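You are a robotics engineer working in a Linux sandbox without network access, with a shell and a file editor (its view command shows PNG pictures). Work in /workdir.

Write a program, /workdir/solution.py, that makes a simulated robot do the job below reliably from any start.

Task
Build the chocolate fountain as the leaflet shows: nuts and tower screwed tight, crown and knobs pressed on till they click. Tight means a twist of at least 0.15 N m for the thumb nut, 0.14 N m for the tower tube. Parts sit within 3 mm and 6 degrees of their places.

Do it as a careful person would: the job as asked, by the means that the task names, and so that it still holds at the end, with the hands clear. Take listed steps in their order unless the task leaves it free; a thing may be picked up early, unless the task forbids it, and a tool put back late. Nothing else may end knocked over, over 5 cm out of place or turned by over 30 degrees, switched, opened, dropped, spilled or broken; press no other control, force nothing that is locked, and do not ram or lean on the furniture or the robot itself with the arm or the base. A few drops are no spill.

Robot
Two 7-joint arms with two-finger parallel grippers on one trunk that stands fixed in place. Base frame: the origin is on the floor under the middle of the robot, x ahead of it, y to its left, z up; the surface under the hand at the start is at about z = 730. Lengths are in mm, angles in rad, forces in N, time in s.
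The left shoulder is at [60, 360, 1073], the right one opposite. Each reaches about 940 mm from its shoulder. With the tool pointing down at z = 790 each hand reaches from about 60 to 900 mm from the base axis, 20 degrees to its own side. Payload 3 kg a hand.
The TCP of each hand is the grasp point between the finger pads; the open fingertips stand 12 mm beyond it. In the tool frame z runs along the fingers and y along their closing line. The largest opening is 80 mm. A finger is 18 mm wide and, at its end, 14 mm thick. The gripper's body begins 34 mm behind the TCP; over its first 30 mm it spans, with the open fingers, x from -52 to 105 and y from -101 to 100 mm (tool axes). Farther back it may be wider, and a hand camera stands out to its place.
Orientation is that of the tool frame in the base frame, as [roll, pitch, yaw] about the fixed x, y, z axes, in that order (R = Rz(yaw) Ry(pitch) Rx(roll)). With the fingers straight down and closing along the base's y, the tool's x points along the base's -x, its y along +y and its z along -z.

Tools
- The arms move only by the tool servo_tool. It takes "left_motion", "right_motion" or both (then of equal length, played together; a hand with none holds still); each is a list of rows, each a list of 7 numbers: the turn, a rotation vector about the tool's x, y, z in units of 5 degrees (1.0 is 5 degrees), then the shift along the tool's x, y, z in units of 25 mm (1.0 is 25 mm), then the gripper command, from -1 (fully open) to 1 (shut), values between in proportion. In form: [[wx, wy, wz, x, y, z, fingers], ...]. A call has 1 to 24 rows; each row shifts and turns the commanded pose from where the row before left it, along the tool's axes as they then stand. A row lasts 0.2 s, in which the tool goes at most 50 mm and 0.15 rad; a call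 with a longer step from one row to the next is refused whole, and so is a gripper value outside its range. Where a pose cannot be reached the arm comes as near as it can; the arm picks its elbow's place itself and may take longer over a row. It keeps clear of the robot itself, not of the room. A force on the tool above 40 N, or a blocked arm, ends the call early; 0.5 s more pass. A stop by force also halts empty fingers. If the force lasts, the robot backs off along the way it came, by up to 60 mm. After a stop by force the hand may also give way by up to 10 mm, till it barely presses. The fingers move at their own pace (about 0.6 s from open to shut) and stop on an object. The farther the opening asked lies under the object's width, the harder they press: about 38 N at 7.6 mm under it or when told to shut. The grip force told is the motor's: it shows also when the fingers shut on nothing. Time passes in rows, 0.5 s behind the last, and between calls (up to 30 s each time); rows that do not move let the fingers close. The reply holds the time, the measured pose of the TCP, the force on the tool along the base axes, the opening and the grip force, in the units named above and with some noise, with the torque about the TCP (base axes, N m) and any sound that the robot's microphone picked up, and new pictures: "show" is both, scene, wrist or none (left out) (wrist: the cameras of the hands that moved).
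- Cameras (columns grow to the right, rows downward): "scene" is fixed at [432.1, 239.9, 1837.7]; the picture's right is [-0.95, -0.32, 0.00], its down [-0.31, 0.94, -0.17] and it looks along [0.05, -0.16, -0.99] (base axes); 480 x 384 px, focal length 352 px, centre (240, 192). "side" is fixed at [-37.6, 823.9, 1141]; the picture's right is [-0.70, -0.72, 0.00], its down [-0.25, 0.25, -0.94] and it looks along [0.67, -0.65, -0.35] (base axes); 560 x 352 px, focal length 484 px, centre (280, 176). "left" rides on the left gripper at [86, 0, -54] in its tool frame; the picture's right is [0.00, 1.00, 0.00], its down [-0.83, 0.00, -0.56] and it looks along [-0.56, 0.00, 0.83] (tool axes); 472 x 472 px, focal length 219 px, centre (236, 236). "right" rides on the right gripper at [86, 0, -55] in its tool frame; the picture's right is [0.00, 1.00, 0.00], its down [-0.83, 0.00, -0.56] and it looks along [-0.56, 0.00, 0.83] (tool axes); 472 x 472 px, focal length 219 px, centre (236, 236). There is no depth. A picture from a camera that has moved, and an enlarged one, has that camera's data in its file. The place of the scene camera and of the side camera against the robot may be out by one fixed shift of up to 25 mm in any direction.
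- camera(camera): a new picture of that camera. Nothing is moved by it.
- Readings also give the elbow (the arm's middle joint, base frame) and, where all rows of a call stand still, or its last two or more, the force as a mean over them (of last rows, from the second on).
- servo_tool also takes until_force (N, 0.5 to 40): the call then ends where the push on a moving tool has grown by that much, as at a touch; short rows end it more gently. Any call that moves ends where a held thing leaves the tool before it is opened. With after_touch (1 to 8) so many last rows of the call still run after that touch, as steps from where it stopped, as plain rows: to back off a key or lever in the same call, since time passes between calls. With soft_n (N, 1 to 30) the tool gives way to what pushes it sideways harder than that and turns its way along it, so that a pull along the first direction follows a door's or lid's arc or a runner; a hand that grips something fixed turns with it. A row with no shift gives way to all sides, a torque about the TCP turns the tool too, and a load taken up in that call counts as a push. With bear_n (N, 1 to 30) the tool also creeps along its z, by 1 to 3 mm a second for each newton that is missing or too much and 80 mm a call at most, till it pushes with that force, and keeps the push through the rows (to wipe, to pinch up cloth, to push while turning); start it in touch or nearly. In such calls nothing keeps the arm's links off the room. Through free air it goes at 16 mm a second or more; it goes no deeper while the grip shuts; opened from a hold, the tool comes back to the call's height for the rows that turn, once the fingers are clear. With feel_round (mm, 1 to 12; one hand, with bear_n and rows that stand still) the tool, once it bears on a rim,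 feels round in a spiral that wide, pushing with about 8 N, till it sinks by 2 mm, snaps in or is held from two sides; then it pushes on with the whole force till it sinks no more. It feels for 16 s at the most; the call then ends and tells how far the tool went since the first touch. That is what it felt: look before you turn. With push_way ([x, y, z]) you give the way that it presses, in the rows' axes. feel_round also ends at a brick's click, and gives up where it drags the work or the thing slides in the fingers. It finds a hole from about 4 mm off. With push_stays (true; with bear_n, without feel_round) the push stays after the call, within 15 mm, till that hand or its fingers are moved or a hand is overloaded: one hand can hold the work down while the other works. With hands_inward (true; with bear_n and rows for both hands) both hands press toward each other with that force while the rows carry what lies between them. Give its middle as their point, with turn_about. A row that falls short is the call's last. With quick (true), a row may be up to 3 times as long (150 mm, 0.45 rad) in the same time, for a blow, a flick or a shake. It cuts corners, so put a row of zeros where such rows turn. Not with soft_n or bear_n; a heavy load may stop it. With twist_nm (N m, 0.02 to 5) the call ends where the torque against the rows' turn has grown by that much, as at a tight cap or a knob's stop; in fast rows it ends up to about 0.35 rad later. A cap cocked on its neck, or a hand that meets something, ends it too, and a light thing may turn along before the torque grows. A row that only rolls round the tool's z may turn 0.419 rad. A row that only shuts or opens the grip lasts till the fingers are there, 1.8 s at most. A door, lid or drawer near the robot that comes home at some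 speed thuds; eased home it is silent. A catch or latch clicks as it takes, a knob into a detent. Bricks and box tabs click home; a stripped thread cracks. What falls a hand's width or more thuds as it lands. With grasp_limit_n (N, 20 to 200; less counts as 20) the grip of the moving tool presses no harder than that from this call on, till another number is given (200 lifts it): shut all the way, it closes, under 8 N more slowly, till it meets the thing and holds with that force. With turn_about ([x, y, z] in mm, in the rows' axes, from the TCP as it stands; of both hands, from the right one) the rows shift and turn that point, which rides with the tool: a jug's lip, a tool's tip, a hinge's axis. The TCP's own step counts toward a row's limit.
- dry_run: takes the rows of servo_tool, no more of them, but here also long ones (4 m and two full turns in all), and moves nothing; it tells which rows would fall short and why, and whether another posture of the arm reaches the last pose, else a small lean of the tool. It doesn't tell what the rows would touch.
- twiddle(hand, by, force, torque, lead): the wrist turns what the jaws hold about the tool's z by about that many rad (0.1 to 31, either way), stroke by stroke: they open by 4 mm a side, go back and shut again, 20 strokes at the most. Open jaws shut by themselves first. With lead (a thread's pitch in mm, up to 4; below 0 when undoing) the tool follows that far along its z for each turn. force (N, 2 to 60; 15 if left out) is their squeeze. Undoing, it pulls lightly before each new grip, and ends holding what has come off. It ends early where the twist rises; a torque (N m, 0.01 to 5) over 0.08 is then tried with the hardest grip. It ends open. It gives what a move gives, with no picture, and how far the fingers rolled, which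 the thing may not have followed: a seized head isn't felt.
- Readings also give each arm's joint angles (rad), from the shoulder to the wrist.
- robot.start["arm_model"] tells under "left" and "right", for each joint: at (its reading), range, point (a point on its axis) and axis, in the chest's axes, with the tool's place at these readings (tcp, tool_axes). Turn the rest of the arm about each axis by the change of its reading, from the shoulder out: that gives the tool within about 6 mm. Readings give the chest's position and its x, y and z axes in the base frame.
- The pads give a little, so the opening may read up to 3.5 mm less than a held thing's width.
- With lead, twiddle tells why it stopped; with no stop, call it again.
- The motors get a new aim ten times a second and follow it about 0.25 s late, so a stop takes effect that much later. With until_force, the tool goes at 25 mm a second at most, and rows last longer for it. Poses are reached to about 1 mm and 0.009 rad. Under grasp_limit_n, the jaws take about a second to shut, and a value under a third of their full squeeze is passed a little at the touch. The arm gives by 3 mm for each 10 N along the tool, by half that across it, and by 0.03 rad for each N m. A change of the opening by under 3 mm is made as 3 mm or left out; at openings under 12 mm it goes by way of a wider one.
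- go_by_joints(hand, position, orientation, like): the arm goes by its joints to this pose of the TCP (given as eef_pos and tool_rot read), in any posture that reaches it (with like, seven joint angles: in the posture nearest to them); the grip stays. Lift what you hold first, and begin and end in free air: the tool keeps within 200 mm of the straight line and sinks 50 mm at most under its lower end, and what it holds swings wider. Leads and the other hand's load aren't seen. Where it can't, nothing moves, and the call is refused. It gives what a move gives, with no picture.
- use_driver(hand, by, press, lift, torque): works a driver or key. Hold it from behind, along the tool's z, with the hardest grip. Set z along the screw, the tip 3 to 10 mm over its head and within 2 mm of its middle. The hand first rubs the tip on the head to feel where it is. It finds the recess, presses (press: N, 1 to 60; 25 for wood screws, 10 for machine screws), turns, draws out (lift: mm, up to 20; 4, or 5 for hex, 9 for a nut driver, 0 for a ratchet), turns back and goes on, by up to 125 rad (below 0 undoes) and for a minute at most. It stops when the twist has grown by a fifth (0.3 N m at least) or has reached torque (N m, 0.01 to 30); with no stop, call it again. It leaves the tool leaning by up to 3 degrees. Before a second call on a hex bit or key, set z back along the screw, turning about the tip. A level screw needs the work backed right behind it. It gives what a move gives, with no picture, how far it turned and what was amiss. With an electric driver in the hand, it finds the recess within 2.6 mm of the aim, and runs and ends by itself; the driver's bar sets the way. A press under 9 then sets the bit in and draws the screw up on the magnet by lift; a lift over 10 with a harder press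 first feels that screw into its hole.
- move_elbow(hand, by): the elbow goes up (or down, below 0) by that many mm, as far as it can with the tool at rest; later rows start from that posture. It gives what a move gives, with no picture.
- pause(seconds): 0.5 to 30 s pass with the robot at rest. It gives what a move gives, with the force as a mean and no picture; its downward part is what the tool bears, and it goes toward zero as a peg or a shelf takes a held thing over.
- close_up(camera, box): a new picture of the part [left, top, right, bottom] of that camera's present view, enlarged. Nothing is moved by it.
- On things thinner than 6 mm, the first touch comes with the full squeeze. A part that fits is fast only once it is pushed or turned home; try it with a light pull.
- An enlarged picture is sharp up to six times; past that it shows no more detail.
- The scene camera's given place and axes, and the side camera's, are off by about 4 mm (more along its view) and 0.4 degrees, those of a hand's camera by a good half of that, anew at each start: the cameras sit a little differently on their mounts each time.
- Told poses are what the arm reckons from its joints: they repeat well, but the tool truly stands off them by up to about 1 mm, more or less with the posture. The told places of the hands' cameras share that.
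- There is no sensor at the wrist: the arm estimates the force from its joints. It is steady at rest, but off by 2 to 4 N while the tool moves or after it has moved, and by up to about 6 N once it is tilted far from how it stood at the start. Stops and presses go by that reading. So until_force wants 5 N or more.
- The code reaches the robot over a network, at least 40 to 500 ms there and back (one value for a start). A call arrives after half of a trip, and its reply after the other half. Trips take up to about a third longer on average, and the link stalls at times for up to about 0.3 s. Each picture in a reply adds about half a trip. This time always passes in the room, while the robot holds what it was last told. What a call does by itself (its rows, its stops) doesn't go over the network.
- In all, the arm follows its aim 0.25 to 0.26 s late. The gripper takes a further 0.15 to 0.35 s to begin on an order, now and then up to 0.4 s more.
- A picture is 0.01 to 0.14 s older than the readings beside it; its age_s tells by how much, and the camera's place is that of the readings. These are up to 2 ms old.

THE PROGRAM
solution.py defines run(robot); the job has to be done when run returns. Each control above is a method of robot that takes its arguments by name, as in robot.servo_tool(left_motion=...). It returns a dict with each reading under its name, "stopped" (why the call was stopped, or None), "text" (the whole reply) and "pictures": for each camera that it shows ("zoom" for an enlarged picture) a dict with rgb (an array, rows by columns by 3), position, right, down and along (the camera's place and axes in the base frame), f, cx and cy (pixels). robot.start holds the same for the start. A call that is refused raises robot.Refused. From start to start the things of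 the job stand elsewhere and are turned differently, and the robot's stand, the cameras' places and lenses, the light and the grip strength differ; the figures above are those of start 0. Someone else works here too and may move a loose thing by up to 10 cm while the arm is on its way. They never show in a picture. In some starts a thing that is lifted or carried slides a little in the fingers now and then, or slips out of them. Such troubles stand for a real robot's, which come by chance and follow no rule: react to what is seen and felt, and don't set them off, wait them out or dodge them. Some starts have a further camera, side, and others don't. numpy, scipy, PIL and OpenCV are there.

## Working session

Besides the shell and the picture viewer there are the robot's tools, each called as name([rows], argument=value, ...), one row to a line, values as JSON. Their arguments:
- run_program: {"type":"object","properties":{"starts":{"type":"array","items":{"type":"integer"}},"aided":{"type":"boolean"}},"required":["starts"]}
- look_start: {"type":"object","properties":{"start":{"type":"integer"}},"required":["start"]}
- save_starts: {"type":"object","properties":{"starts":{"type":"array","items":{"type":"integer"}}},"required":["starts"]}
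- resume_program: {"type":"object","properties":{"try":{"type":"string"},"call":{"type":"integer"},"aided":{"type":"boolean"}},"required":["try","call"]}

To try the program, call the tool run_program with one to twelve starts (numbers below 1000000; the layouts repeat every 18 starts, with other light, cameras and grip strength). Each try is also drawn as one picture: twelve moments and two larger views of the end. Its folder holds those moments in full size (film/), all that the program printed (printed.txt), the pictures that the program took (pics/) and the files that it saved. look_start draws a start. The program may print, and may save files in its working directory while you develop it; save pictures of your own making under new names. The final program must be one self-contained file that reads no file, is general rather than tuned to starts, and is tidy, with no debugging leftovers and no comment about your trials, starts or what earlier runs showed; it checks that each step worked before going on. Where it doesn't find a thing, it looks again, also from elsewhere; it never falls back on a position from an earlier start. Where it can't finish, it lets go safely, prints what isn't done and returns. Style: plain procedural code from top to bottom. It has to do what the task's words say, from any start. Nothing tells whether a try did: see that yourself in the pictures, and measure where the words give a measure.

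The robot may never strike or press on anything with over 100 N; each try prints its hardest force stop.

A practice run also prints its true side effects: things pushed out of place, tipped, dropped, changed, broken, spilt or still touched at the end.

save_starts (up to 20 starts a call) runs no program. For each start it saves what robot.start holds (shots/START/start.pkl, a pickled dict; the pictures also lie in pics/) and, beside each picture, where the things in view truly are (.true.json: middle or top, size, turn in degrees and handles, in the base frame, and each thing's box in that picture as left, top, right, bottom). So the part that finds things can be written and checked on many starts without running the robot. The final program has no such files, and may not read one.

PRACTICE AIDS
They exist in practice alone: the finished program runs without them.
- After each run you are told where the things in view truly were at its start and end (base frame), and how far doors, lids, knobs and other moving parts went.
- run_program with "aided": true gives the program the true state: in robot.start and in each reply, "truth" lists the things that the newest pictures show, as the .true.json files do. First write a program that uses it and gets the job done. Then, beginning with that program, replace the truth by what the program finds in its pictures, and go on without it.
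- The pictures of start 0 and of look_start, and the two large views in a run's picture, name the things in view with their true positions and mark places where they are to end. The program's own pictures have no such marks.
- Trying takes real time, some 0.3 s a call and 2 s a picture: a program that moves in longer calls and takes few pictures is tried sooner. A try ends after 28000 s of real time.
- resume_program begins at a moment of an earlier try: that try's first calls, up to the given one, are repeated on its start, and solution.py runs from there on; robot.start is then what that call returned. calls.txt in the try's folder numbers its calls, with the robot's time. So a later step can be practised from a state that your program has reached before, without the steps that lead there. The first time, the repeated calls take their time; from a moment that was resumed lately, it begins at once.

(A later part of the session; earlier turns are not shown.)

```bash
cd /workdir && cat src/20_vision.py src/30_find.py
```

```text
# ---------------------------------------------------------------- outlines in pictures

def camera_from(picture, hand):
    """A picture with its camera's place, put right by what is known of the mount."""
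    told = np.column_stack([picture["right"], picture["down"], picture["along"]])
    camera = {"rgb": picture["rgb"].astype(np.float32), "f": picture["f"],
              "centre": np.array([picture["cx"], picture["cy"]], float), "size": np.array(picture["rgb"].shape[1::-1]),
              "tool": (*pose(hand), NOW[hand + "_opening"]),
              "told": (np.array(picture["position"], float), Rotation.from_matrix(told).as_matrix())}
    return remounted(camera, MOUNT[hand])


def remounted(camera, mount):
    at, axes = camera["told"]
    return dict(camera, at=at + axes @ mount[:3], axes=axes @ turn(mount[3:]))


def project(camera, points):
    local = (points - camera["at"]) @ camera["axes"]
    return local[..., :2] / np.maximum(local[..., 2:], 1.0) * camera["f"] + camera["centre"]


def sample(image, pixels):
    pixels = (pixels - 0.5).astype(np.float32)
    return cv2.remap(image, pixels[..., 0], pixels[..., 1], cv2.INTER_LINEAR, borderMode=cv2.BORDER_REPLICATE)


def in_view(camera, points):
    """Which points lie in the picture and are not hidden by the camera's own fingers or palm."""
    pixels = project(camera, points)
    seen = np.all((pixels > 2) & (pixels < camera["size"] - 2), axis=-1)
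    at, axes, opening = camera["tool"]
    eye = (camera["at"] - at) @ axes
    ray = (points - at) @ axes - eye
    ray = np.where(abs(ray) < 1e-6, 1e-6, ray)
    boxes = [((-24, -104, -115), (24, 104, -36))]
    for side in (-1, 1):
        for z0, z1, inner, outer in ((-12, 11, -0.5, 15.5), (-24, -12, 5, 23), (-37, -24, 5, 28)):
            ys = sorted((side * (opening / 2 + inner), side * (opening / 2 + outer)))
            boxes.append(((-11, ys[0], z0), (11, ys[1], z1)))
    for low, high in boxes:
        a, b = (np.array(low) - eye) / ray, (np.array(high) - eye) / ray
        enter, leave = np.minimum(a, b).max(-1), np.maximum(a, b).min(-1)
        seen &= ~((enter < leave) & (enter < 1) & (leave > 0))
    return seen


def edge_map(rgb):
    """Thin edges, each as the cosine and sine of twice the angle of its normal, weaker where it is faint."""
    light = cv2.GaussianBlur(np.log(rgb + 25), (0, 0), 0.7)
    down, right = cv2.Sobel(light, -1, 0, 1, scale=0.125), cv2.Sobel(light, -1, 1, 0, scale=0.125)
    cos2, sin2 = (right * right - down * down).sum(2), 2 * (right * down).sum(2)
    power, angle = np.hypot(cos2, sin2), np.arctan2(sin2, cos2) / 2
    index = np.stack(np.meshgrid(np.arange(rgb.shape[1]), np.arange(rgb.shape[0])), -1) + 0.5
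    across = np.stack([np.cos(angle), np.sin(angle)], -1)
    ridge = (power >= sample(power, index + across)) & (power >= sample(power, index - across))
    weight = 2.4 * ridge / (power + 0.025 ** 2)
    return cv2.GaussianBlur(np.stack([cos2 * weight, sin2 * weight], -1).astype(np.float32), (0, 0), 0.9)


def outline(rings, spacing=1.5, most=72):
    """Points and tangents of level circles (radius, z) or (radius, z, x, y)."""
    points, tangents = [], []
    for radius, z, *middle in rings:
        count = int(np.clip(2 * np.pi * radius / spacing, 16, most))
        angles = (np.arange(count) + 0.37) * 2 * np.pi / count
        out = np.column_stack([np.cos(angles), np.sin(angles), np.zeros(count)])
        points.append(out * radius + (*(middle or (0, 0)), z))
        tangents.append(np.cross(UP, out))
    return np.vstack(points), np.vstack(tangents)


def joined(*shapes):
    return tuple(np.vstack(arrays) for arrays in zip(*shapes))


def placed(shape, at, axes):
    return shape[0] @ axes.T + at, shape[1] @ axes.T


def hidden(points, eye, drums):
    """Which points stacked cylinders (radius, low, high) hide from the eye."""
    rays = (eye - points) / np.linalg.norm(eye - points, axis=1, keepdims=True)
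    probes = points[:, None] + rays[:, None] * np.append(np.arange(1.0, 60.0), np.arange(60.0, 300.0, 3))[:, None]
    out, z = np.hypot(probes[..., 0], probes[..., 1]), probes[..., 2]
    return np.any([(out < radius - 0.1) & (z > low) & (z < high) for radius, low, high in drums], axis=(0, 2))


def unhidden(shape, eye, drums):
    shown = ~hidden(shape[0], eye, drums)
    return shape[0][shown], shape[1][shown]


def turned_outline(eye, drums, bores=()):
    """What stacked cylinders show to an eye in their own frame: rims, sides and bores."""
    rims = [(radius, z) for radius, *ends in drums for z in ends]
    rims = [(radius, z) for radius, z in rims
            if not any(z == level and 0 < abs(radius - other) < 2 for other, level in rims)]
    shapes = [outline(rims + list(bores))]
    for radius, low, high in drums:
        heights = np.arange(low + 1, high, 1.5)[:, None] * UP
        for side in (-1, 1) if np.hypot(*eye[:2]) > radius + 0.2 * abs(eye[2] - high) else ():
            edge = radius * heading(bearing(eye) + side * np.arccos(radius / np.hypot(*eye[:2])))
            shapes.append((edge + heights, 0 * heights + UP))
    return unhidden(joined(*shapes), eye, drums)


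def likeliest(camera, posed, reach):
    """A few different sets of numbers within +-reach at which the outline that posed() gives lies on edges."""
    chance = np.random.default_rng(0)
    numbers = chance.uniform(-1, 1, (5000, len(reach))) * reach
    numbers[:1500] *= chance.uniform(0, 0.6, (1500, 1))
    points = posed(np.zeros((1, len(reach))))[0][0]
    seen = np.flatnonzero(in_view(camera, points))
    if len(seen) < 12:
        return numbers[:0]
    seen = seen[::len(seen) // 90 + 1]
    pixels = project(camera, posed(np.vstack([0 * reach, np.diag(reach)]), seen)[0])
    sway = np.maximum(np.linalg.norm(pixels[1:] - pixels[0], axis=2).mean(1), 1e-6)
    blur = 2.0
    while blur < 8 and np.prod(np.maximum(sway / blur, 1)) > 2500:
        blur *= 2
    for blur in (blur, max(blur / 2, 1.5), 1.5):
        small = cv2.resize(camera["rgb"], None, fx=1 / blur, fy=1 / blur, interpolation=cv2.INTER_AREA)
        edges = np.pad(edge_map(small), ((1, 1), (1, 1), (0, 0)))
        points, tangents = posed(numbers, seen)
        pixels = project(camera, points)
        run, rise = np.moveaxis(project(camera, points + 0.1 * tangents) - pixels, -1, 0)
        cos2, sin2 = np.moveaxis(sample(edges, pixels / blur + 1), -1, 0)
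        match = (cos2 * (rise * rise - run * run) - sin2 * 2 * run * rise) / (run * run + rise * rise + 1e-12)
        order = np.argsort(-match.mean(1))[:300]
        pixels, best = pixels[order], []
        while len(order) and len(best) < 12:
            best.append(numbers[order[0]])
            other = np.linalg.norm(pixels - pixels[0], axis=2).mean(1) > 2 * blur
            order, pixels = order[other], pixels[other]
        jitter = np.minimum(blur / sway, 0.3) * reach * chance.uniform(0, 1.5, (100 * len(best), 1))
        numbers = np.clip(np.repeat(best, 100, axis=0) + jitter * chance.normal(size=jitter.shape), -reach, reach)
    return np.array(best[:3])


def nearest_edges(camera, points, tangents, span):
    """For each outline point the nearest clear edge within `span` pixels: its pixel and normal, and if there is one."""
    if "light" not in camera:
        camera["light"] = cv2.GaussianBlur(np.sqrt(camera["rgb"] + 10), (0, 0), 1.0)
    pixels = project(camera, points)
    along = project(camera, points + 0.1 * tangents) - pixels
    along /= np.linalg.norm(along, axis=1, keepdims=True) + 1e-9
    normals = along[:, ::-1] * (1, -1)
    steps = np.arange(-np.ceil(span) - 1, np.ceil(span) + 1.1, 0.5)
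    line = pixels[:, None] + steps[None, :, None] * normals[:, None]
    behind, here, ahead = (sample(camera["light"], line + k * along[:, None]) for k in (-1.5, 0, 1.5))
    profile = (behind + here + ahead) / 3
    slope = np.linalg.norm(profile[:, 2:] - profile[:, :-2], axis=2)
    slant = np.linalg.norm(ahead - behind, axis=2)[:, 1:-1] / 3
    steps = steps[1:-1]
    middle = slope[:, 1:-1]
    crests = (middle >= slope[:, :-2]) & (middle > slope[:, 2:]) & (middle > 2.5 * slant[:, 1:-1])
    merit = crests * np.minimum(middle, 0.5 * slope.max(1, keepdims=True)) * np.exp(-0.7 * (steps[1:-1] / span) ** 2)
    best, row = merit.argmax(1) + 1, np.arange(len(points))
    before, top, after = slope[row, best - 1], slope[row, best], slope[row, best + 1]
    offset = steps[best] + 0.25 * (before - after) / np.minimum(before - 2 * top + after, -1e-6)
    return pixels + normals * offset[:, None], normals, (merit.max(1) > 0) & (top > 0.15)


def refine(camera, posed, numbers, spread):
    """Fit the numbers to the edges. Returns them and the share of the visible outline that then lies on an edge."""
    trials = np.vstack([0 * spread, np.diag(spread) * 1e-3])
    for span in (5, 4, 3, 3):
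        points, tangents = (array[0] for array in posed(numbers[None]))
        edges, normals, found = nearest_edges(camera, points, tangents, span)
        seen = in_view(camera, points)
        found = np.flatnonzero(found & seen)
        if len(found) < 12:
            return numbers, 0.0
        for _ in range(3):
            misses = ((project(camera, posed(numbers + trials, found)[0]) - edges[found]) * normals[found]).sum(2)
            miss, slopes = misses[0], (misses[1:] - misses[0]) * 1e3
            weights = 1 / (1 + (miss / max(0.4, 1.5 * np.median(abs(miss)))) ** 2) ** 2
            normal = (slopes * weights) @ slopes.T + 8 * np.eye(len(spread))
            numbers = numbers - spread * np.linalg.solve(normal, slopes @ (weights * miss) + 8 * numbers / spread)
    return numbers, float((abs(miss) < 1.0).sum() / max(seen.sum(), 0.5 * len(seen)))


def locate(camera, shape, at, axes, reach, frame=np.eye(3), pivot=None):
    """Find an outline whose place and turn may be off by `reach` (three shifts, three turns) along the frame's axes.

    Returns its place, its axes and the share of it that was seen there."""
    points, tangents = placed(shape, at, axes)
    middle = points.mean(0)
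    pivot = middle if pivot is None else pivot
    swell = (points - middle) / np.linalg.norm(points - middle, axis=1).mean()
    reach = np.maximum([*reach, 0.2], 1e-4)

    def posed(numbers, which=slice(None)):
        turns = turn(-numbers[:, 3:6] @ frame.T)
        moved = (points[which] - pivot + swell[which] * numbers[:, 6, None, None]) @ turns
        return moved + pivot + (numbers[:, :3] @ frame.T)[:, None], tangents[which] @ turns

    fits = [refine(camera, posed, numbers, reach / 2) for numbers in likeliest(camera, posed, reach)]
    numbers, share = max(fits, key=lambda fit: fit[1], default=(0 * reach, 0.0))
    turned = turn(frame @ numbers[3:6])
    return pivot + turned @ (at - pivot) + frame @ numbers[:3], turned @ axes, share


# ---------------------------------------------------------------- the parts' shapes, and looking at them

def radius_of(kind):
    return max(radius for radius, _, _ in PARTS[kind]["drums"])


def core_of(kind):
    """The radius within which nothing else can stand."""
    return 21.5 if kind == "foot" else radius_of(kind)


def height_of(kind):
    return PARTS[kind]["drums"][-1][2]


def rims_of(kind):
    return outline([(radius, z) for radius, *ends in PARTS[kind]["drums"] for z in ends], 12.0, 24)


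def is_upright(axes):
    return axes[2, 2] > 0.7


def is_lying(axes):
    return abs(axes[2, 2]) <= 0.7


def resting(kind, axes, spot):
    """A part that is turned so and rests on the level of a spot, with its middle over that."""
    low = (rims_of(kind)[0] @ axes.T)[:, 2].min()
    return {"kind": kind, "at": spot - axes[:, 2] * (1, 1, 0) * height_of(kind) / 2 - low * UP, "axes": axes}


def at_studs(rings):
    return outline([(radius, z, x, y) for radius, z in rings for x, y, _ in STUDS])


def helix(eye):
    """The edge of the auger's flights, as far as the eye sees it."""
    z = np.linspace(38, 118, 180)
    angle = z * 2 * np.pi / AUGER_PITCH
    edge = (np.column_stack([13.3 * np.cos(angle), 13.3 * np.sin(angle), z]),
            np.column_stack([-np.sin(angle), np.cos(angle), np.full(len(z), 0.22)]))
    return unhidden(edge, eye, [(12.3, 0, 102), (6.6, 102, 141.5)])


def face_of(kind, eye):
    """The part's entry, with what shows from beneath if the eye, in the part's frame, is there."""
    return PARTS[kind] | (PARTS[kind].get("under", {}) if eye[2] < 0 else {})


def shape_of(kind, eye, at, axes):
    """The outline, in its own frame, that a part at this pose shows to the eye."""
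    eye = (eye - at) @ axes
    part = face_of(kind, eye)
    if kind == "auger" and axes[2, 2] > 0.9:
        return joined(helix(eye), turned_outline(eye, [(6.6, 110, 141.5)], part["rings"]))
    if kind == "auger":
        return turned_outline(eye, [(12.5, 0, 14), (4, 14, 117), (6.6, 117, 141.5)])
    if "bores" in part or kind == "crown" and eye[2] < height_of(kind) + 0.4 * np.hypot(*eye[:2]):
        return turned_outline(eye, part["drums"], part.get("bores", ()))
    return joined(outline(part["rings"]), at_studs(part["holes"])) if "holes" in part else outline(part["rings"])


def find_part(camera, kind, at, axes, reach, rise=0.3):
    """Find a part within `reach` of this place and within `rise` of its height. One that is not on a level may lean."""
    shape, lean = shape_of(kind, camera["at"], at, axes), 0.04 * max(rise - 2, 0)
    if is_lying(axes):
        swivel = min(1.8 * reach / height_of(kind), 0.35)
        lengthwise = spin(bearing(axes[:, 2]))
        at, axes, share = locate(camera, shape, at, axes, (reach, reach, rise, 0, 0.03 * rise, swivel), lengthwise)
        if kind == "auger":
            fits = [locate(camera, helix((camera["at"] - at) @ turned), at, turned, (0, 0, 0, 0, 0, 0.6), axes, at)
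                    for turned in (axes @ spin(yaw) for yaw in range(6))]
            _, axes, flights = max(fits, key=lambda fit: fit[2])
            share = (share + flights) / 2
        return at, axes, share
    if kind == "auger":
        fits = []
        for turned in (axes @ spin(yaw) for yaw in (0, 2.1, -2.1)):
            shape = shape_of(kind, camera["at"], at, turned)
            there, turned, _ = locate(camera, shape, at, turned, (reach, reach, 0, 0, 0, 1.1), pivot=at)
            for shift, lean in ((3.5, 0.07), (0.5, 0.01)):
                shape = shape_of(kind, camera["at"], there, turned)
                there, turned, share = locate(camera, shape, there, turned, (shift, shift, rise, lean, lean, 0.3))
            fits.append((there, turned, share))
        return max(fits, key=lambda fit: fit[2])
    if "holes" in PARTS[kind]:
        part = face_of(kind, (camera["at"] - at) @ axes)
        at, axes, _ = locate(camera, outline(part["rings"]), at, axes, (reach, reach, rise, lean, lean, 0))
        shift = 1 + 10 * lean
        _, axes, _ = locate(camera, at_studs(part["holes"]), at, axes, (shift, shift, 0, 0, 0, 1.1), axes, at)
        return locate(camera, shape, at, axes, (1, 1, 0.3 + 10 * lean, lean / 2, lean / 2, 0.05), pivot=at)
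    return locate(camera, shape, at, axes, (reach, reach, rise, lean, lean, 0))


def find_either_way(camera, kind, at, axes, reach, rise):
    """Find a long part that lies about so, or end for end."""
    guesses = (at, axes), (at + axes[:, 2] * height_of(kind), axes @ turn((np.pi, 0, 0)))
    return max((find_part(camera, kind, *guess, reach, rise) for guess in guesses), key=lambda fit: fit[2])


def find_fallen(camera, kind, spot, reach, rise):
    """Find a part that rests within `reach` of this spot in any of the ways that it can."""
    fits = []
    for tilt in (0.0, *RESTS.get(kind, ())):
        for way in np.radians(np.arange(0, 360, 30)) if 0 < tilt < 3 else [0.0]:
            guess = resting(kind, spin(way) @ turn((0, tilt, 0)), spot)
            fits.append(find_part(camera, kind, guess["at"], guess["axes"], reach, rise))
    fits.sort(key=lambda fit: -fit[2])
    at, axes, share = max((find_part(camera, kind, *fit[:2], 2.0, rise) for fit in fits[:6]), key=lambda fit: fit[2])
    if kind.endswith("knob") and not is_lying(axes):
        top = np.append(at[:2], spot[2] + height_of(kind))
        bore, face = (np.median(sample(camera["rgb"], project(camera, outline([(radius, 0)])[0] + top)[None]).sum(2))
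                      for radius in (1.2, 7))
        at, axes = (top, turn((np.pi, 0, 0))) if bore < 0.7 * face else (top - height_of(kind) * UP, np.eye(3))
    return at, axes, share


def lens_at(hand, at, axes):
    """The hand's camera, without a picture, when the tool has this pose."""
    lens = LENS[hand]
    opening = NOW[hand + "_opening"] if hand in HELD else JAWS[hand]
    return dict(lens, at=at + axes @ lens["at"], axes=axes @ lens["axes"], tool=(at, axes, opening))


def eye_of(hand):
    return lens_at(hand, *pose(hand))["at"]


def look(hand, points, margin=4.0):
    """An enlarged picture from the hand's camera that takes in these points."""
    lens = lens_at(hand, *pose(hand))
    shifts = margin * np.array([[1, 1, 0], [1, -1, 0], [-1, 1, 0], [-1, -1, 0]])
    pixels = np.clip(project(lens, np.reshape(points, (-1, 1, 3)) + shifts).reshape(-1, 2), 0, lens["size"])
    half = np.clip(np.ptp(pixels, axis=0).max() / 2 + 3, lens["size"].max() / 12, lens["size"].min() / 2)
    middle = np.clip((pixels.min(0) + pixels.max(0)) / 2, half, lens["size"] - half)
    reply = call("close_up", camera=hand, box=[float(edge) for edge in (*middle - half, *middle + half)])
    return camera_from(reply["pictures"]["zoom"], hand)


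def solve_mount(hand, views, height):
    """Set the camera's mount so that all views of one point, of known height, agree. Returns the worst misfit."""
    spread = np.array([3.0, 3.0, 4.0] + [0.005] * 3 + [50, 50, 0.7])
    guess = np.array([0.0] * 6 + [*views[-1][1][:2], height])

    def misses(change):
        numbers, result = guess + change * spread, [change]
        for camera, point in views:
            seen = (point - camera["at"]) @ camera["axes"]
            moved = remounted(camera, numbers[:6])
            due = (numbers[6:] - moved["at"]) @ moved["axes"]
            result += [np.cross(due, seen) / np.linalg.norm(seen) / 0.12, [np.linalg.norm(due) - np.linalg.norm(seen)]]
        return np.concatenate(result)

    answer = least_squares(misses, np.zeros(9))
    MOUNT[hand] = answer.x[:6] * spread[:6]
    return abs(answer.fun).max()
```

```bash
cd /workdir && cat src/35_room.py src/40_survey.py
```

```text
# ---------------------------------------------------------------- room for the hands

def steps_left():
    """The steps that are still to do, each knob with the pin of its colour."""
    pins = FOUNTAIN.get("pins", {})
    return [(kind, place + pins.get(kind, 0), mouth) for kind, place, mouth in STEPS[len(FOUNTAIN["on"]):]]


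def on_base(points):
    """Points given in the frame of the fountain's base, in the robot's frame."""
    return FOUNTAIN["at"] + np.asarray(points, float) @ FOUNTAIN["axes"].T


def posts_at(posts, at, axes):
    """Posts (x, y, radius, top) given in a thing's own frame, in the base frame."""
    return [(*(at + axes @ (x, y, 0))[:2], radius, at[2] + top) for x, y, radius, top in posts]


def middle_of(thing):
    return thing["at"] + thing["axes"][:, 2] * height_of(thing["kind"]) / 2


def rims_at(thing):
    return placed(rims_of(thing["kind"]), thing["at"], thing["axes"])[0]


def posts_of(thing, core=False):
    """Upright cylinders that cover a part, or only the room that nothing else can share with it."""
    kind, at, along = thing["kind"], thing["at"], thing["axes"][:, 2]
    drums = [drum for drum in PARTS[kind]["drums"] if not core or drum[0] <= core_of(kind)]
    if not is_lying(thing["axes"]):
        x, y, _ = middle_of(thing)
        return [(x, y, radius, at[2] + max(low * along[2], high * along[2])) for radius, low, high in drums]
    posts = []
    for radius, low, high in drums:
        for z in np.clip(np.linspace(low + 2, high - 2, int(high - low) // 9 + 1), 4, height_of(kind) - 4):
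            for side in np.linspace(6 - radius, radius - 6, int(radius) // 6 + 1):
                x, y, level = at + z * along + side * np.cross(UP, along)
                posts.append((x, y, 6.0, level + radius))
    return posts


def fountain_posts(fitted, hollow=False):
    posts = [(0, 0, 80, 17), (0, 0, 77, 34), (0, 0, 74, 50), (0, 0, 3, 75)] + [(x, y, 3, 70) for x, y, _ in STUDS]
    posts += [(x, y, 24, 24) for x in (-88, -120) for y in (-38, 0, 38)] + [(x, y, 3, 35) for x, y, _ in PINS]
    for kind, (x, y, z) in fitted:
        if kind == "basin" and hollow:
            posts += [(*out * heading(angle)[:2], 4, z + high) for angle in np.radians(np.arange(0, 360, 5))
                      for out, high in ((77, 17), (84, 32))]
        else:
            posts += [(x, y, radius, z + high) for radius, _, high in PARTS[kind]["drums"]]
    return posts_at(posts, FOUNTAIN["at"], FOUNTAIN["axes"])


def in_basin(thing):
    return apart(middle_of(thing), FOUNTAIN["at"]) < 80


def all_posts(*but, later=0, hollow=False):
    """Posts for everything but these parts, as it stands now or will stand so many steps later.

    The basin counts as solid unless the fingers are to go into it."""
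    steps = steps_left()[:later]
    gone = {kind for kind, _, _ in steps} - {kind for kind, _, _ in steps_left()[later:]}
    things = [thing for thing in THINGS if thing["kind"] not in gone and not any(thing is other for other in but)]
    loose = [post for thing in things for post in posts_of(thing)]
    fitted = FOUNTAIN["on"] + [(kind, place) for kind, place, _ in steps]
    return np.array([*CLUTTER, *loose, *fountain_posts(fitted, hollow or any(map(in_basin, but)))])


@functools.cache
def gripper_points(opening):
    """Points on the gripper's underside, in the tool's frame: the fingers first."""
    fingers = [(x, side * (opening / 2 + out), z) for side in (-1, 1) for x in (-9, 0, 9)
               for out, z in ((0, 12), (14, 12), (20, -10), (26, -27))]
    palm = [(x, y, -37) for x in (-24, 0, 24) for y in np.linspace(-102, 102, 13)]
    palm += [(x, y, -37) for x in np.linspace(-24, 24, 7) for y in (-17, -8, 0, 8, 17)]
    palm += [(x, y, z) for x in (-31, 31) for y in np.linspace(-102, 102, 7) for z in (-50, -105)]
    box = [(x, y, z) for x in (-52, -40) for y in (-30, 0, 30) for z in (-47, -85)]
    camera = [(x, y, z) for x, z in ((45, -60), (62, -60), (78, -48), (95, -52), (110, -66), (110, -85))
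              for y in (-14, 0, 14)]
    return np.array(fingers + palm + box + camera, float), len(fingers)


def in_reach(hand, at, axes, spare=0.25):
    """Whether the arm is long enough for this pose, and the wrist has so many rad to spare."""
    roll = lean_and_yaw(hand, at, axes)[1] - bearing(at - 207 * axes[:, 2] - SHOULDER[hand]) - WRIST_MIDDLE[hand]
    return 235 < np.linalg.norm(wrist_of(hand, at, axes)) < ARM and abs(roll) < WRIST_RANGE - spare


def least_gap(points, radii, posts):
    sideways = np.hypot(points[:, :1] - posts[:, 0], points[:, 1:2] - posts[:, 1]) - posts[:, 2]
    above = points[:, 2:] - posts[:, 3]
    gaps = np.where((sideways > 0) & (above > 0), np.hypot(sideways, above), np.maximum(sideways, above))
    return (gaps - radii).min(initial=40.0)


def clearance(hand, at, axes, opening, posts, load=None):
    """The least gap between the posts and the gripper, its forearm and the points of its load."""
    own, fingers = gripper_points(opening)
    points = (own if load is None else np.vstack([own, load])) @ axes.T + at
    low, high = points.min(0) - 40, points.max(0) + 40
    near = np.all((posts[:, :2] + posts[:, 2:3] > low[:2]) & (posts[:, :2] - posts[:, 2:3] < high[:2]), axis=1)
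    wrist = wrist_of(hand, at, axes)
    length = np.linalg.norm(wrist)
    upward = UP - wrist * wrist[2] / length ** 2
    elbow = 0.45 * wrist + 0.7 * upward / np.linalg.norm(upward) * np.sqrt(max(360 ** 2 - length ** 2 / 4, 0))
    arm = np.array([at - 130 * axes[:, 2], at - 200 * axes[:, 2], *np.linspace(wrist, elbow, 6) + SHOULDER[hand]])
    radii = np.array([[50], [60], [80], [80], [70], [65], [65], [65]])
    return min(points[fingers:len(own), 2].min() - TABLE, (arm[:, 2:] - radii).min() - TABLE,
               least_gap(points, 0, posts[near & (posts[:, 3] > low[2])]), least_gap(arm, radii, posts))


def load_of(hand):
    return rims_at(HELD[hand]) if hand in HELD else None


def unwind(hand):
    """Go up and aside by the joints, into the arm's plain posture."""
    at, axes = pose(hand)
    glide(hand, *drawn_in(hand, np.append(at[:2], max(at[2], TABLE + 390)), axes), step=30.0)
    side = np.sign(SHOULDER[hand][1])
    call("go_by_joints", hand=hand, position=[460.0, 440.0 * side, TABLE + 390], orientation=[np.pi, 0.0, np.pi],
         like=[-0.2, -0.5, 0.0, 2.4, 0.0, 1.2, -0.2])


def travel(hand, at, axes):
    """Go up, across at the lowest height that is clear, and down to a pose, slowly at the end."""
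    posts, load = all_posts(), load_of(hand)
    opening = max(JAWS[hand], NOW[hand + "_opening"])
    for attempt in range(2):
        if attempt or abs(NOW[hand + "_joint angles"][0]) > 2.0:
            unwind(hand)
        start = pose(hand)
        for height in np.arange(min(start[0][2], at[2]), TABLE + 420, 10):
            ends = [(np.append(there[:2], max(there[2], height)), turned) for there, turned in (start, (at, axes))]
            way = [*ends, *route(hand, *ends, height, 0.3)]
            if all(clearance(hand, *each, opening, posts, load) > 14 for each in way):
                break
        poses = route(hand, start, (at, axes), height)
        poses += [(at + rise * UP, axes) for rise in (39, 26, 13, 0) if at[2] + rise < poses[-1][0][2]]
        reply = play(hand, rows_through(hand, poses) + still(hand, 2))
        if "at its end" not in reply["text"] or np.linalg.norm(pose(hand)[0] - at) < 4:
            break
    check_free(hand)
    if reply["stopped"] or np.linalg.norm(pose(hand)[0] - at) > 12:
        raise Trouble(f"the {hand} hand did not get where it was sent")


def park(hand):
    at = np.array([380.0, 520.0 * np.sign(SHOULDER[hand][1]), TABLE + 330])
    if np.linalg.norm(pose(hand)[0] - at) > 30:
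        travel(hand, at, facing(0))


def make_way_for(hand):
    park(other_than(hand))


def arm_follows(hand, poses):
    """Whether the arm, by a dry run, gets to the first of these poses and on through the others."""
    way = route(hand, pose(hand), poses[0], max(poses[0][0][2], TABLE + 150))
    rows = rows_through(hand, way[len(way) // 12::len(way) // 12 + 1] + poses, 1000.0, 1.5)
    return "fall short" not in call("dry_run", **{hand + "_motion": rows})["text"]


def shows(hand, at, axes, points):
    """Whether the camera would see nearly all these points from this pose, past the fingers and what they hold."""
    lens = lens_at(hand, at, axes)
    seen = in_view(lens, points)
    if hand in HELD:
        there, turned = at + axes @ HELD[hand]["at"], axes @ HELD[hand]["axes"]
        drums = [(radius + 2, low, high) for radius, low, high in PARTS[HELD[hand]["kind"]]["drums"]]
        seen &= ~hidden((points - there) @ turned, (lens["at"] - there) @ turned, drums)
    return seen.mean() > 0.87


def go_to_see(hand, points, axes, up):
    """Go to the lowest clear pose that shows these points from so far up at least, turned so if that can be."""
    posts, load = all_posts(), load_of(hand)
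    top = np.append((points.min(0) + points.max(0))[:2] / 2, points[:, 2].max())
    points = points[::len(points) // 24 + 1]
    lean, yaw = lean_and_yaw(hand, top, axes)
    outward = 0.35 * np.cross(heading(bearing(top - SHOULDER[hand])), UP)
    for tilt, extra, rise, across, along in itertools.product(
            (lean, outward), (0, -0.4, 0.4, -0.9, 0.9, np.pi), range(0, 200, 20), (0, 45, -45), (69, 86, 43, 17, 0)):
        axes = facing(yaw + extra, tilt)
        at = top - axes @ (along, across, 0) * (1, 1, 0) + (up + rise) * UP
        if (in_reach(hand, at, axes, 0.1) and shows(hand, at, axes, points)
                and clearance(hand, at, axes, JAWS[hand], posts, load) > 9):
            return travel(hand, at, axes)
    raise Trouble("there is no room to take a close look")


# ---------------------------------------------------------------- surveying the table

def raised_points(cameras):
    """Points of whatever stands above the table, from three pictures taken a little apart."""
    greys = []
    for camera in cameras:
        light = np.log(camera["rgb"] + 20)
        greys.append(cv2.GaussianBlur(light, (0, 0), 0.8) - cv2.GaussianBlur(light, (0, 0), 5))
    first = cameras[0]
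    rows, columns = first["rgb"].shape[:2]
    pixels = np.stack(np.meshgrid(np.arange(columns), np.arange(int(0.8 * rows))), -1) + 0.5
    rays = (np.dstack([(pixels - first["centre"]) / first["f"], np.ones(pixels.shape[:2])]) @ first["axes"].T)
    rays = (rays / np.maximum(-rays[..., 2:], 0.05)).astype(np.float32)
    depths = (first["at"][2] - TABLE) / np.arange(0.38, 2.6, 0.025)
    own = sample(greys[0], pixels)
    costs = np.zeros((len(depths), *pixels.shape[:2]), np.float32)
    for cost, depth in zip(costs, depths):
        for camera, grey in zip(cameras[1:], greys[1:]):
            cost += cv2.blur(abs(sample(grey, project(camera, first["at"] + rays * depth)) - own).sum(2), (7, 7))
    best = costs.argmin(0)
    points = first["at"] + rays * depths[best][..., None]
    rival = np.where(abs(np.arange(len(depths))[:, None, None] - best) > 3, costs, np.inf).min(0)
    sure = (costs.min(0) + 0.02 < 0.6 * rival) & (abs(cv2.medianBlur(best.astype(np.uint8), 5) - best) < 2)
    for camera in cameras:
        sure &= in_view(camera, points)
    sure = cv2.morphologyEx(sure.astype(np.uint8), cv2.MORPH_OPEN, np.ones((3, 3))) > 0
    return points[sure & (points[..., 2] > TABLE + 18)]


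def tints(rgb):
    """Red against green, green against blue, and brightness, as logarithms."""
    red, green, blue = np.moveaxis(np.log(rgb + 8), -1, 0)
    return np.stack([red - green, green - blue, green], -1)


def tints_at(camera, points):
    return tints(sample(camera["rgb"], project(camera, points)[None])[0])


def overhead(camera):
    """The picture redrawn on a level just over the table, a pixel to a millimetre: rows along x, columns along y."""
    xs, ys = np.arange(220.0, 1060.0), np.round(camera["at"][1]) + np.arange(-390.0, 390.0)
    grid = np.stack(np.broadcast_arrays(xs[:, None], ys[None, :], TABLE + 15), -1)
    rgb = sample(cv2.GaussianBlur(camera["rgb"], (0, 0), 0.5), project(camera, grid))
    seen = in_view(camera, grid)
    tint = tints(rgb)
    wood = np.median(tint[180:560, 240:540][seen[180:560, 240:540]], axis=0)
    return {"grid": grid, "edges": edge_map(rgb) * seen[..., None], "tint": tint, "seen": seen, "wood": wood}


def ring_scores(camera, view, rings):
    """For each place in the overhead view, how well a part with these rings would lie on edges there."""
    eye, grid = camera["at"], view["grid"]
    total, count = np.zeros(grid.shape[:2], np.float32), 0
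    for radius, z in rings:
        scale = (eye[2] - grid[0, 0, 2]) / (eye[2] - TABLE - z)
        size = int(radius * scale) + 2
        across, along = np.meshgrid(*2 * [np.arange(-size, size + 1.0)])
        band = np.maximum(1 - abs(np.hypot(across, along) - radius * scale), 0)
        double = 2 * np.arctan2(along, across)
        score = sum(cv2.filter2D(view["edges"][..., k], -1, band * wave(double) / band.sum())
                    for k, wave in enumerate((np.cos, np.sin)))
        total += sample(score, (eye + (grid - eye) * scale - grid[0, 0])[..., 1::-1] + 0.5)
        count += 1
    return total / count


def peaks(score, gap, least, most):
    found = np.argwhere((score == cv2.dilate(score, np.ones((gap, gap)))) & (score > least))
    return [tuple(index) for index in found[np.argsort(-score[tuple(found.T)])][:most]]


def colour_amiss(camera, kind, at, wood):
    """How far the colour at this place is from that of the part; much, if no bare table is round it."""
    part = PARTS[kind]
    around = tints_at(camera, outline([(core_of(kind) + 12, 0)])[0] + at)
    bare = (abs(around[:, 0] - wood[0]) < 0.17) & (around[:, 1] > wood[1] - 0.28)
    if bare.mean() < 0.3:
        return 1.0
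    table = np.append(wood[:2], np.median(around[bare, 2]))
    colour = np.median(tints_at(camera, outline([part["spot"]])[0] + at), axis=0) - table
    return off_colour(colour, kind)


def standing_parts(camera, view, kinds):
    """Where low parts of these kinds seem to stand: by their rings, their colour and their whole outline."""
    found = []
    for kind in kinds:
        score = ring_scores(camera, view, PARTS[kind]["rings"])
        places = [(index, np.append(view["grid"][index][:2], TABLE)) for index in peaks(score, 21, 0.4, 30)]
        ranked = sorted(((score[index] - colour_amiss(camera, kind, at, view["wood"]), at) for index, at in places),
                        key=lambda entry: -entry[0])
        for merit, at in ranked[:5 if kind in ("thumb nut", "sleeve") else 2]:
            if merit > 0.4:
                at, axes, share = find_part(camera, kind, at, np.eye(3), 2.0, 2.0)
                found.append({"kind": kind, "at": np.append(at[:2], TABLE), "axes": axes, "score": (merit + share) / 2})
    return found


def lying_parts(camera, view, raised, kinds):
    """Where the tube or the auger seems to lie: a pale bar that its outline fits."""
    grid = view["grid"][::3, ::3]
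    grey = np.clip((view["wood"] - view["tint"])[..., :2].sum(2) / 0.5, 0, 1) * view["seen"]
    grey = cv2.blur(grey.astype(np.float32), (3, 3))[::3, ::3].copy()
    for thing in THINGS:
        grey[np.linalg.norm(grid - thing["at"] - 15 * UP, axis=2) < core_of(thing["kind"]) + 3] = 0
    across, along = np.meshgrid(*2 * [np.arange(-84.0, 85.0, 3.0)])
    angles, scores = np.radians(np.arange(0, 180, 6)), []
    for angle in angles:
        u, v = along * np.cos(angle) + across * np.sin(angle), across * np.cos(angle) - along * np.sin(angle)
        bar, left, right, ends = (cv2.filter2D(grey, -1, mask / mask.sum()) for mask in (
            (abs(u) < 60) & (abs(v) < 10), (abs(u) < 60) & (abs(v - 25) < 5), (abs(u) < 60) & (abs(v + 25) < 5),
            (abs(abs(u) - 76) < 8) & (abs(v) < 10)))
        scores.append(bar - 0.5 * np.minimum(left, right) - 0.2 * (left + right) - 0.4 * ends)
    found, best = [], np.max(scores, 0)
    for index, kind, way in itertools.product(peaks(best, 13, 0.2, 20 if kinds & FALLEN else 5), kinds, (0, np.pi)):
        angle = way + angles[np.argmax([score[index] for score in scores])]
        guess = resting(kind, spin(angle) @ turn((0, RESTS[kind][0], 0)), np.append(grid[index][:2], TABLE))
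        at, axes, share = find_part(camera, kind, guess["at"], guess["axes"], 13.0, 1.0)
        local = (raised - at) @ axes
        support = ((np.hypot(local[:, 0], local[:, 1]) < 24) & (abs(local[:, 2] - 62) < 62)).sum()
        score = 0.7 * share + 0.3 * best[index] + 0.2 * (min(support / 300, 1) if kind == "tube" else share)
        found.append({"kind": kind, "at": at, "axes": axes, "score": score})
    return found


def tall_parts(camera, raised, kinds, before):
    """Where the auger or the tube seems to stand: something tall and thin that its outline fits."""
    tall = raised[(raised[:, 2] > TABLE + 60) & (raised[:, 2] < TABLE + 165)]
    tall = tall[np.linalg.norm((tall - camera["at"])[:, :2], axis=1) < 480]
    _, first, counts = np.unique(tall[:, :2] // 12, axis=0, return_index=True, return_counts=True)
    spots = []
    for middle in tall[first[counts > 4]]:
        distance = np.linalg.norm((tall - middle)[:, :2], axis=1)
        near = tall[distance < 32]
        if (distance < 65).sum() < 1.4 * len(near) and all(apart(middle, spot) > 35 for _, spot in spots):
            spots.append((np.percentile(near[:, 2], 90), np.median(near, axis=0)))
    found = []
    for _, spot in sorted(spots, key=lambda entry: -entry[0])[:4]:
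        bare = any(thing["kind"] == "auger" and apart(thing["at"], spot) < 25 and thing["at"][2] < TABLE + 6
                   for thing in before)
        for kind in set(LONG) & set(kinds):
            level = TABLE + 12 * (kind == "auger" and not bare)
            at, axes, share = find_part(camera, kind, np.append(spot[:2], level), np.eye(3), 14.0)
            found.append({"kind": kind, "at": at, "axes": axes, "score": share})
    return found


def off_colour(tint, kind):
    return abs(tint - np.clip(tint, *PARTS[kind]["colour"])) @ (2.0, 2.0, 0.7)


def disc(radius):
    return (np.hypot(*np.meshgrid(*2 * [np.arange(-50.0, 51.0)])) < radius).astype(np.float32)


def stray_parts(view, kinds):
    """Where parts of these kinds may have fallen: patches of their colour with bare table round them."""
    tint = view["tint"] - view["wood"]
    bare = ((abs(tint[..., 0]) < 0.17) & (tint[..., 1] > -0.28) & view["seen"]).astype(np.float32)
    tint[..., 2] -= cv2.blur(tint[..., 2] * bare, (81, 81)) / (cv2.blur(bare, (81, 81)) + 1e-3)
    found = []
    for kind in kinds:
        inner, outer = disc(core_of(kind) + 3), disc(core_of(kind) + 22) - disc(core_of(kind) + 10)
        match = ((off_colour(tint, kind) < 0.1) & view["seen"]).astype(np.float32)
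        score = cv2.filter2D(match, -1, inner / inner.sum()) * cv2.filter2D(bare, -1, outer / outer.sum())
        for index in peaks(score, 31, 0.15, 8):
            spot = np.append(view["grid"][index][:2], TABLE)
            found.append({"kind": kind, "at": spot, "axes": np.eye(3), "score": 0.42 + 0.4 * score[index]})
    return found


def stand_posts(camera, auger):
    """Posts for the auger's stand: its cup, its board and the peg on that."""
    corners = np.array([(-30, -30, 0), (108, -30, 0), (108, 30, 0), (-30, 30, 0)], float)
    edges = [(np.linspace(a, b, 20), np.tile((b - a) / np.linalg.norm(b - a), (20, 1)))
             for a, b in zip(corners, np.roll(corners, 1, axis=0))]
    at, axes, share = locate(camera, joined(*edges, outline([(11, 21.5, 76, 0)])), auger["at"], np.eye(3),
                             (3, 3, 0, 0, 0, np.pi), pivot=auger["at"])
    posts = [(x, y, 11, 0) for x in np.linspace(-20, 98, 8) for y in (-20, 0, 20)] + [(76, 0, 13, 22)]
    return posts_at([(0, 0, 18.5, 33)] + posts * (share > 0.3), at, axes)


def wide_views(shift):
    """Both cameras look over the table from three places, and then closely. Returns their four pictures each."""
    views = {hand: [] for hand in HANDS}
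    for x, out, lean in ((400, 0, -0.25), (490, 0, -0.25), (400, 90, -0.25), (450, 0, 0.15)):
        rows = {}
        for hand, side in zip(HANDS, (1, -1)):
            axes = facing(0, (0, lean, 0))
            at = np.array([x, 30 + side * (250 + out), TABLE + 500]) + shift - axes @ LENS[hand]["at"]
            rows[hand] = rows_through(hand, route(hand, pose(hand), (at, axes), TABLE + 330))
        count = max(len(each) for each in rows.values())
        rows = {hand: each + still(hand, count - len(each)) for hand, each in rows.items()}
        for first in range(0, count, 24):
            reply = call("servo_tool", show="wrist" if lean < 0 and first + 24 >= count else "none",
                         **{hand + "_motion": each[first:first + 24] for hand, each in rows.items()})
        for hand in HANDS:
            if lean < 0:
                views[hand].append(camera_from(reply["pictures"][hand], hand))
                continue
            side = 0.36 * LENS[hand]["size"][0]
            tiles = [[call("close_up", camera=hand, box=[x, y, x + side, y + side])["pictures"]["zoom"]
                      for x in LENS[hand]["centre"][0] - np.array([side, 0])] for y in (0.0, side)]
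            whole = np.vstack([np.hstack([tile["rgb"] for tile in row]) for row in tiles])
            views[hand].append(camera_from(dict(tiles[0][0], rgb=whole), hand))
    return views


def base_yaw(camera, at):
    """Which way the base is turned: its dark panel lies on its -x side."""
    patch = np.array([(x, y, 24.0) for x in range(-135, -85, 10) for y in range(-55, 56, 10)])
    yaws = np.radians(np.arange(0, 360, 2))
    reds = [np.minimum(tints_at(camera, patch @ spin(yaw).T + at) @ (2, 2, 1), 6.0).mean() for yaw in yaws]
    return yaws[np.argmin(reds)]


def find_base(cameras):
    """Note where the base stands, unless it is still where it was measured to be."""
    kind = "base with basin" if FOUNTAIN["on"] else "base"
    sightings = [(thing, camera) for camera, view in cameras for thing in standing_parts(camera, view, [kind])]
    if not sightings or any(apart(thing["at"], FOUNTAIN["at"]) < 9 for thing, _ in sightings if "at" in FOUNTAIN):
        return
    best = max((thing for thing, _ in sightings), key=lambda thing: thing["score"])
    base, camera = min(((thing, camera) for thing, camera in sightings if apart(thing["at"], best["at"]) < 20),
                       key=lambda entry: abs(entry[0]["at"][1] - entry[1]["at"][1]))
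    FOUNTAIN.update(at=base["at"], axes=spin(base_yaw(camera, base["at"])))
    rings = outline([(radius, 24) for radius in range(12, 21)])[0]
    reds = [np.percentile(tints_at(camera, on_base(rings + pin))[:, 0], 90) for pin in PINS]
    FOUNTAIN.setdefault("pins", {"red knob": PINS[np.argmax(reds)], "white knob": PINS[np.argmin(reds)]})


def mistakes_about(thing):
    return sum(kind == thing["kind"] and apart(at, thing["at"]) < 12 for kind, at in MISTAKEN)


def admit(sightings, least, wanted, before):
    """Add the most credible sightings to THINGS, as far as such parts are missing and there is room for them."""
    def credit(thing):
        again = any(other["kind"] == thing["kind"] and apart(other["at"], thing["at"]) < 15 for other in before)
        beyond = min(apart(middle_of(thing), shoulder) for shoulder in SHOULDER.values()) - 820
        return thing["score"] + 0.25 * again - 0.35 * mistakes_about(thing) - max(beyond, 0) / 400

    for thing in sorted(sightings, key=credit, reverse=True):
        missing = wanted.count(thing["kind"]) > sum(other["kind"] == thing["kind"] for other in THINGS)
        taken = [*fountain_posts(FOUNTAIN["on"]), *(post for other in THINGS for post in posts_of(other, True))]
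        room = all(apart(middle_of(thing), post) > post[2] + core_of(thing["kind"]) - 14 for post in taken)
        if thing["score"] > least and missing and room:
            THINGS.append(thing)


def take_stock(views, wanted):
    """Fill THINGS and CLUTTER from the wide views. A part that is hidden now is taken to be where it was last seen."""
    raised = np.vstack([raised_points(views[hand][:3]) for hand in HANDS])
    cameras = [(views[hand][3], overhead(views[hand][3])) for hand in HANDS]
    find_base(cameras)
    if "at" not in FOUNTAIN:
        raise Trouble("the base was not found")
    before = [dict(thing, score=1.0) for thing in THINGS if not mistakes_about(thing)]
    THINGS.clear()
    tall = [thing for camera, _ in cameras for thing in tall_parts(camera, raised, wanted, before)]
    low = [thing for camera, view in cameras for thing in standing_parts(camera, view, set(wanted) - {"tube", "auger"})]
    strays = FALLEN & set(wanted) & set(RESTS) - set(LONG)
    low += [thing for _, view in cameras for thing in stray_parts(view, strays)]
    if "auger" not in FALLEN:
        admit([thing for thing in tall if thing["kind"] == "auger"], 0.33, wanted, before)
    admit(low, 0.45, wanted, before)
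    toppled = {"tube", *FALLEN} & set(LONG) & set(wanted)
    lying = [thing for camera, view in cameras for thing in lying_parts(camera, view, raised, toppled)]
    admit(tall + lying, 0.33, wanted, before)
    admit(before, 0.0, wanted, [])

    known = np.array([*fountain_posts(FOUNTAIN["on"]), *(post for thing in THINGS for post in posts_of(thing))])
    gaps = np.hypot(raised[:, :1] - known[:, 0], raised[:, 1:2] - known[:, 1]) - known[:, 2]
    raised = raised[gaps.min(1) > np.where(raised[:, 2] < TABLE + 45, 32, 16)]
    cells, cell, counts = np.unique(raised[:, :2] // 12, axis=0, return_inverse=True, return_counts=True)
    CLUTTER[:] = [(*(cells[k] + 0.5) * 12, 4.0, np.percentile(raised[cell.ravel() == k, 2], 75))
                  for k in np.flatnonzero(counts > 3)]
    for thing in THINGS:
        if thing["kind"] == "auger" and is_upright(thing["axes"]) and thing["at"][2] > TABLE + 6:
            camera, _ = min(cameras, key=lambda entry: apart(entry[0]["at"], thing["at"]))
            FOUNTAIN["stand"] = stand_posts(camera, thing)
    CLUTTER.extend(FOUNTAIN.get("stand", []))


def survey(wanted, shift):
    take_stock(wide_views(shift), wanted)
    for hand in HANDS:
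        park(hand)
```

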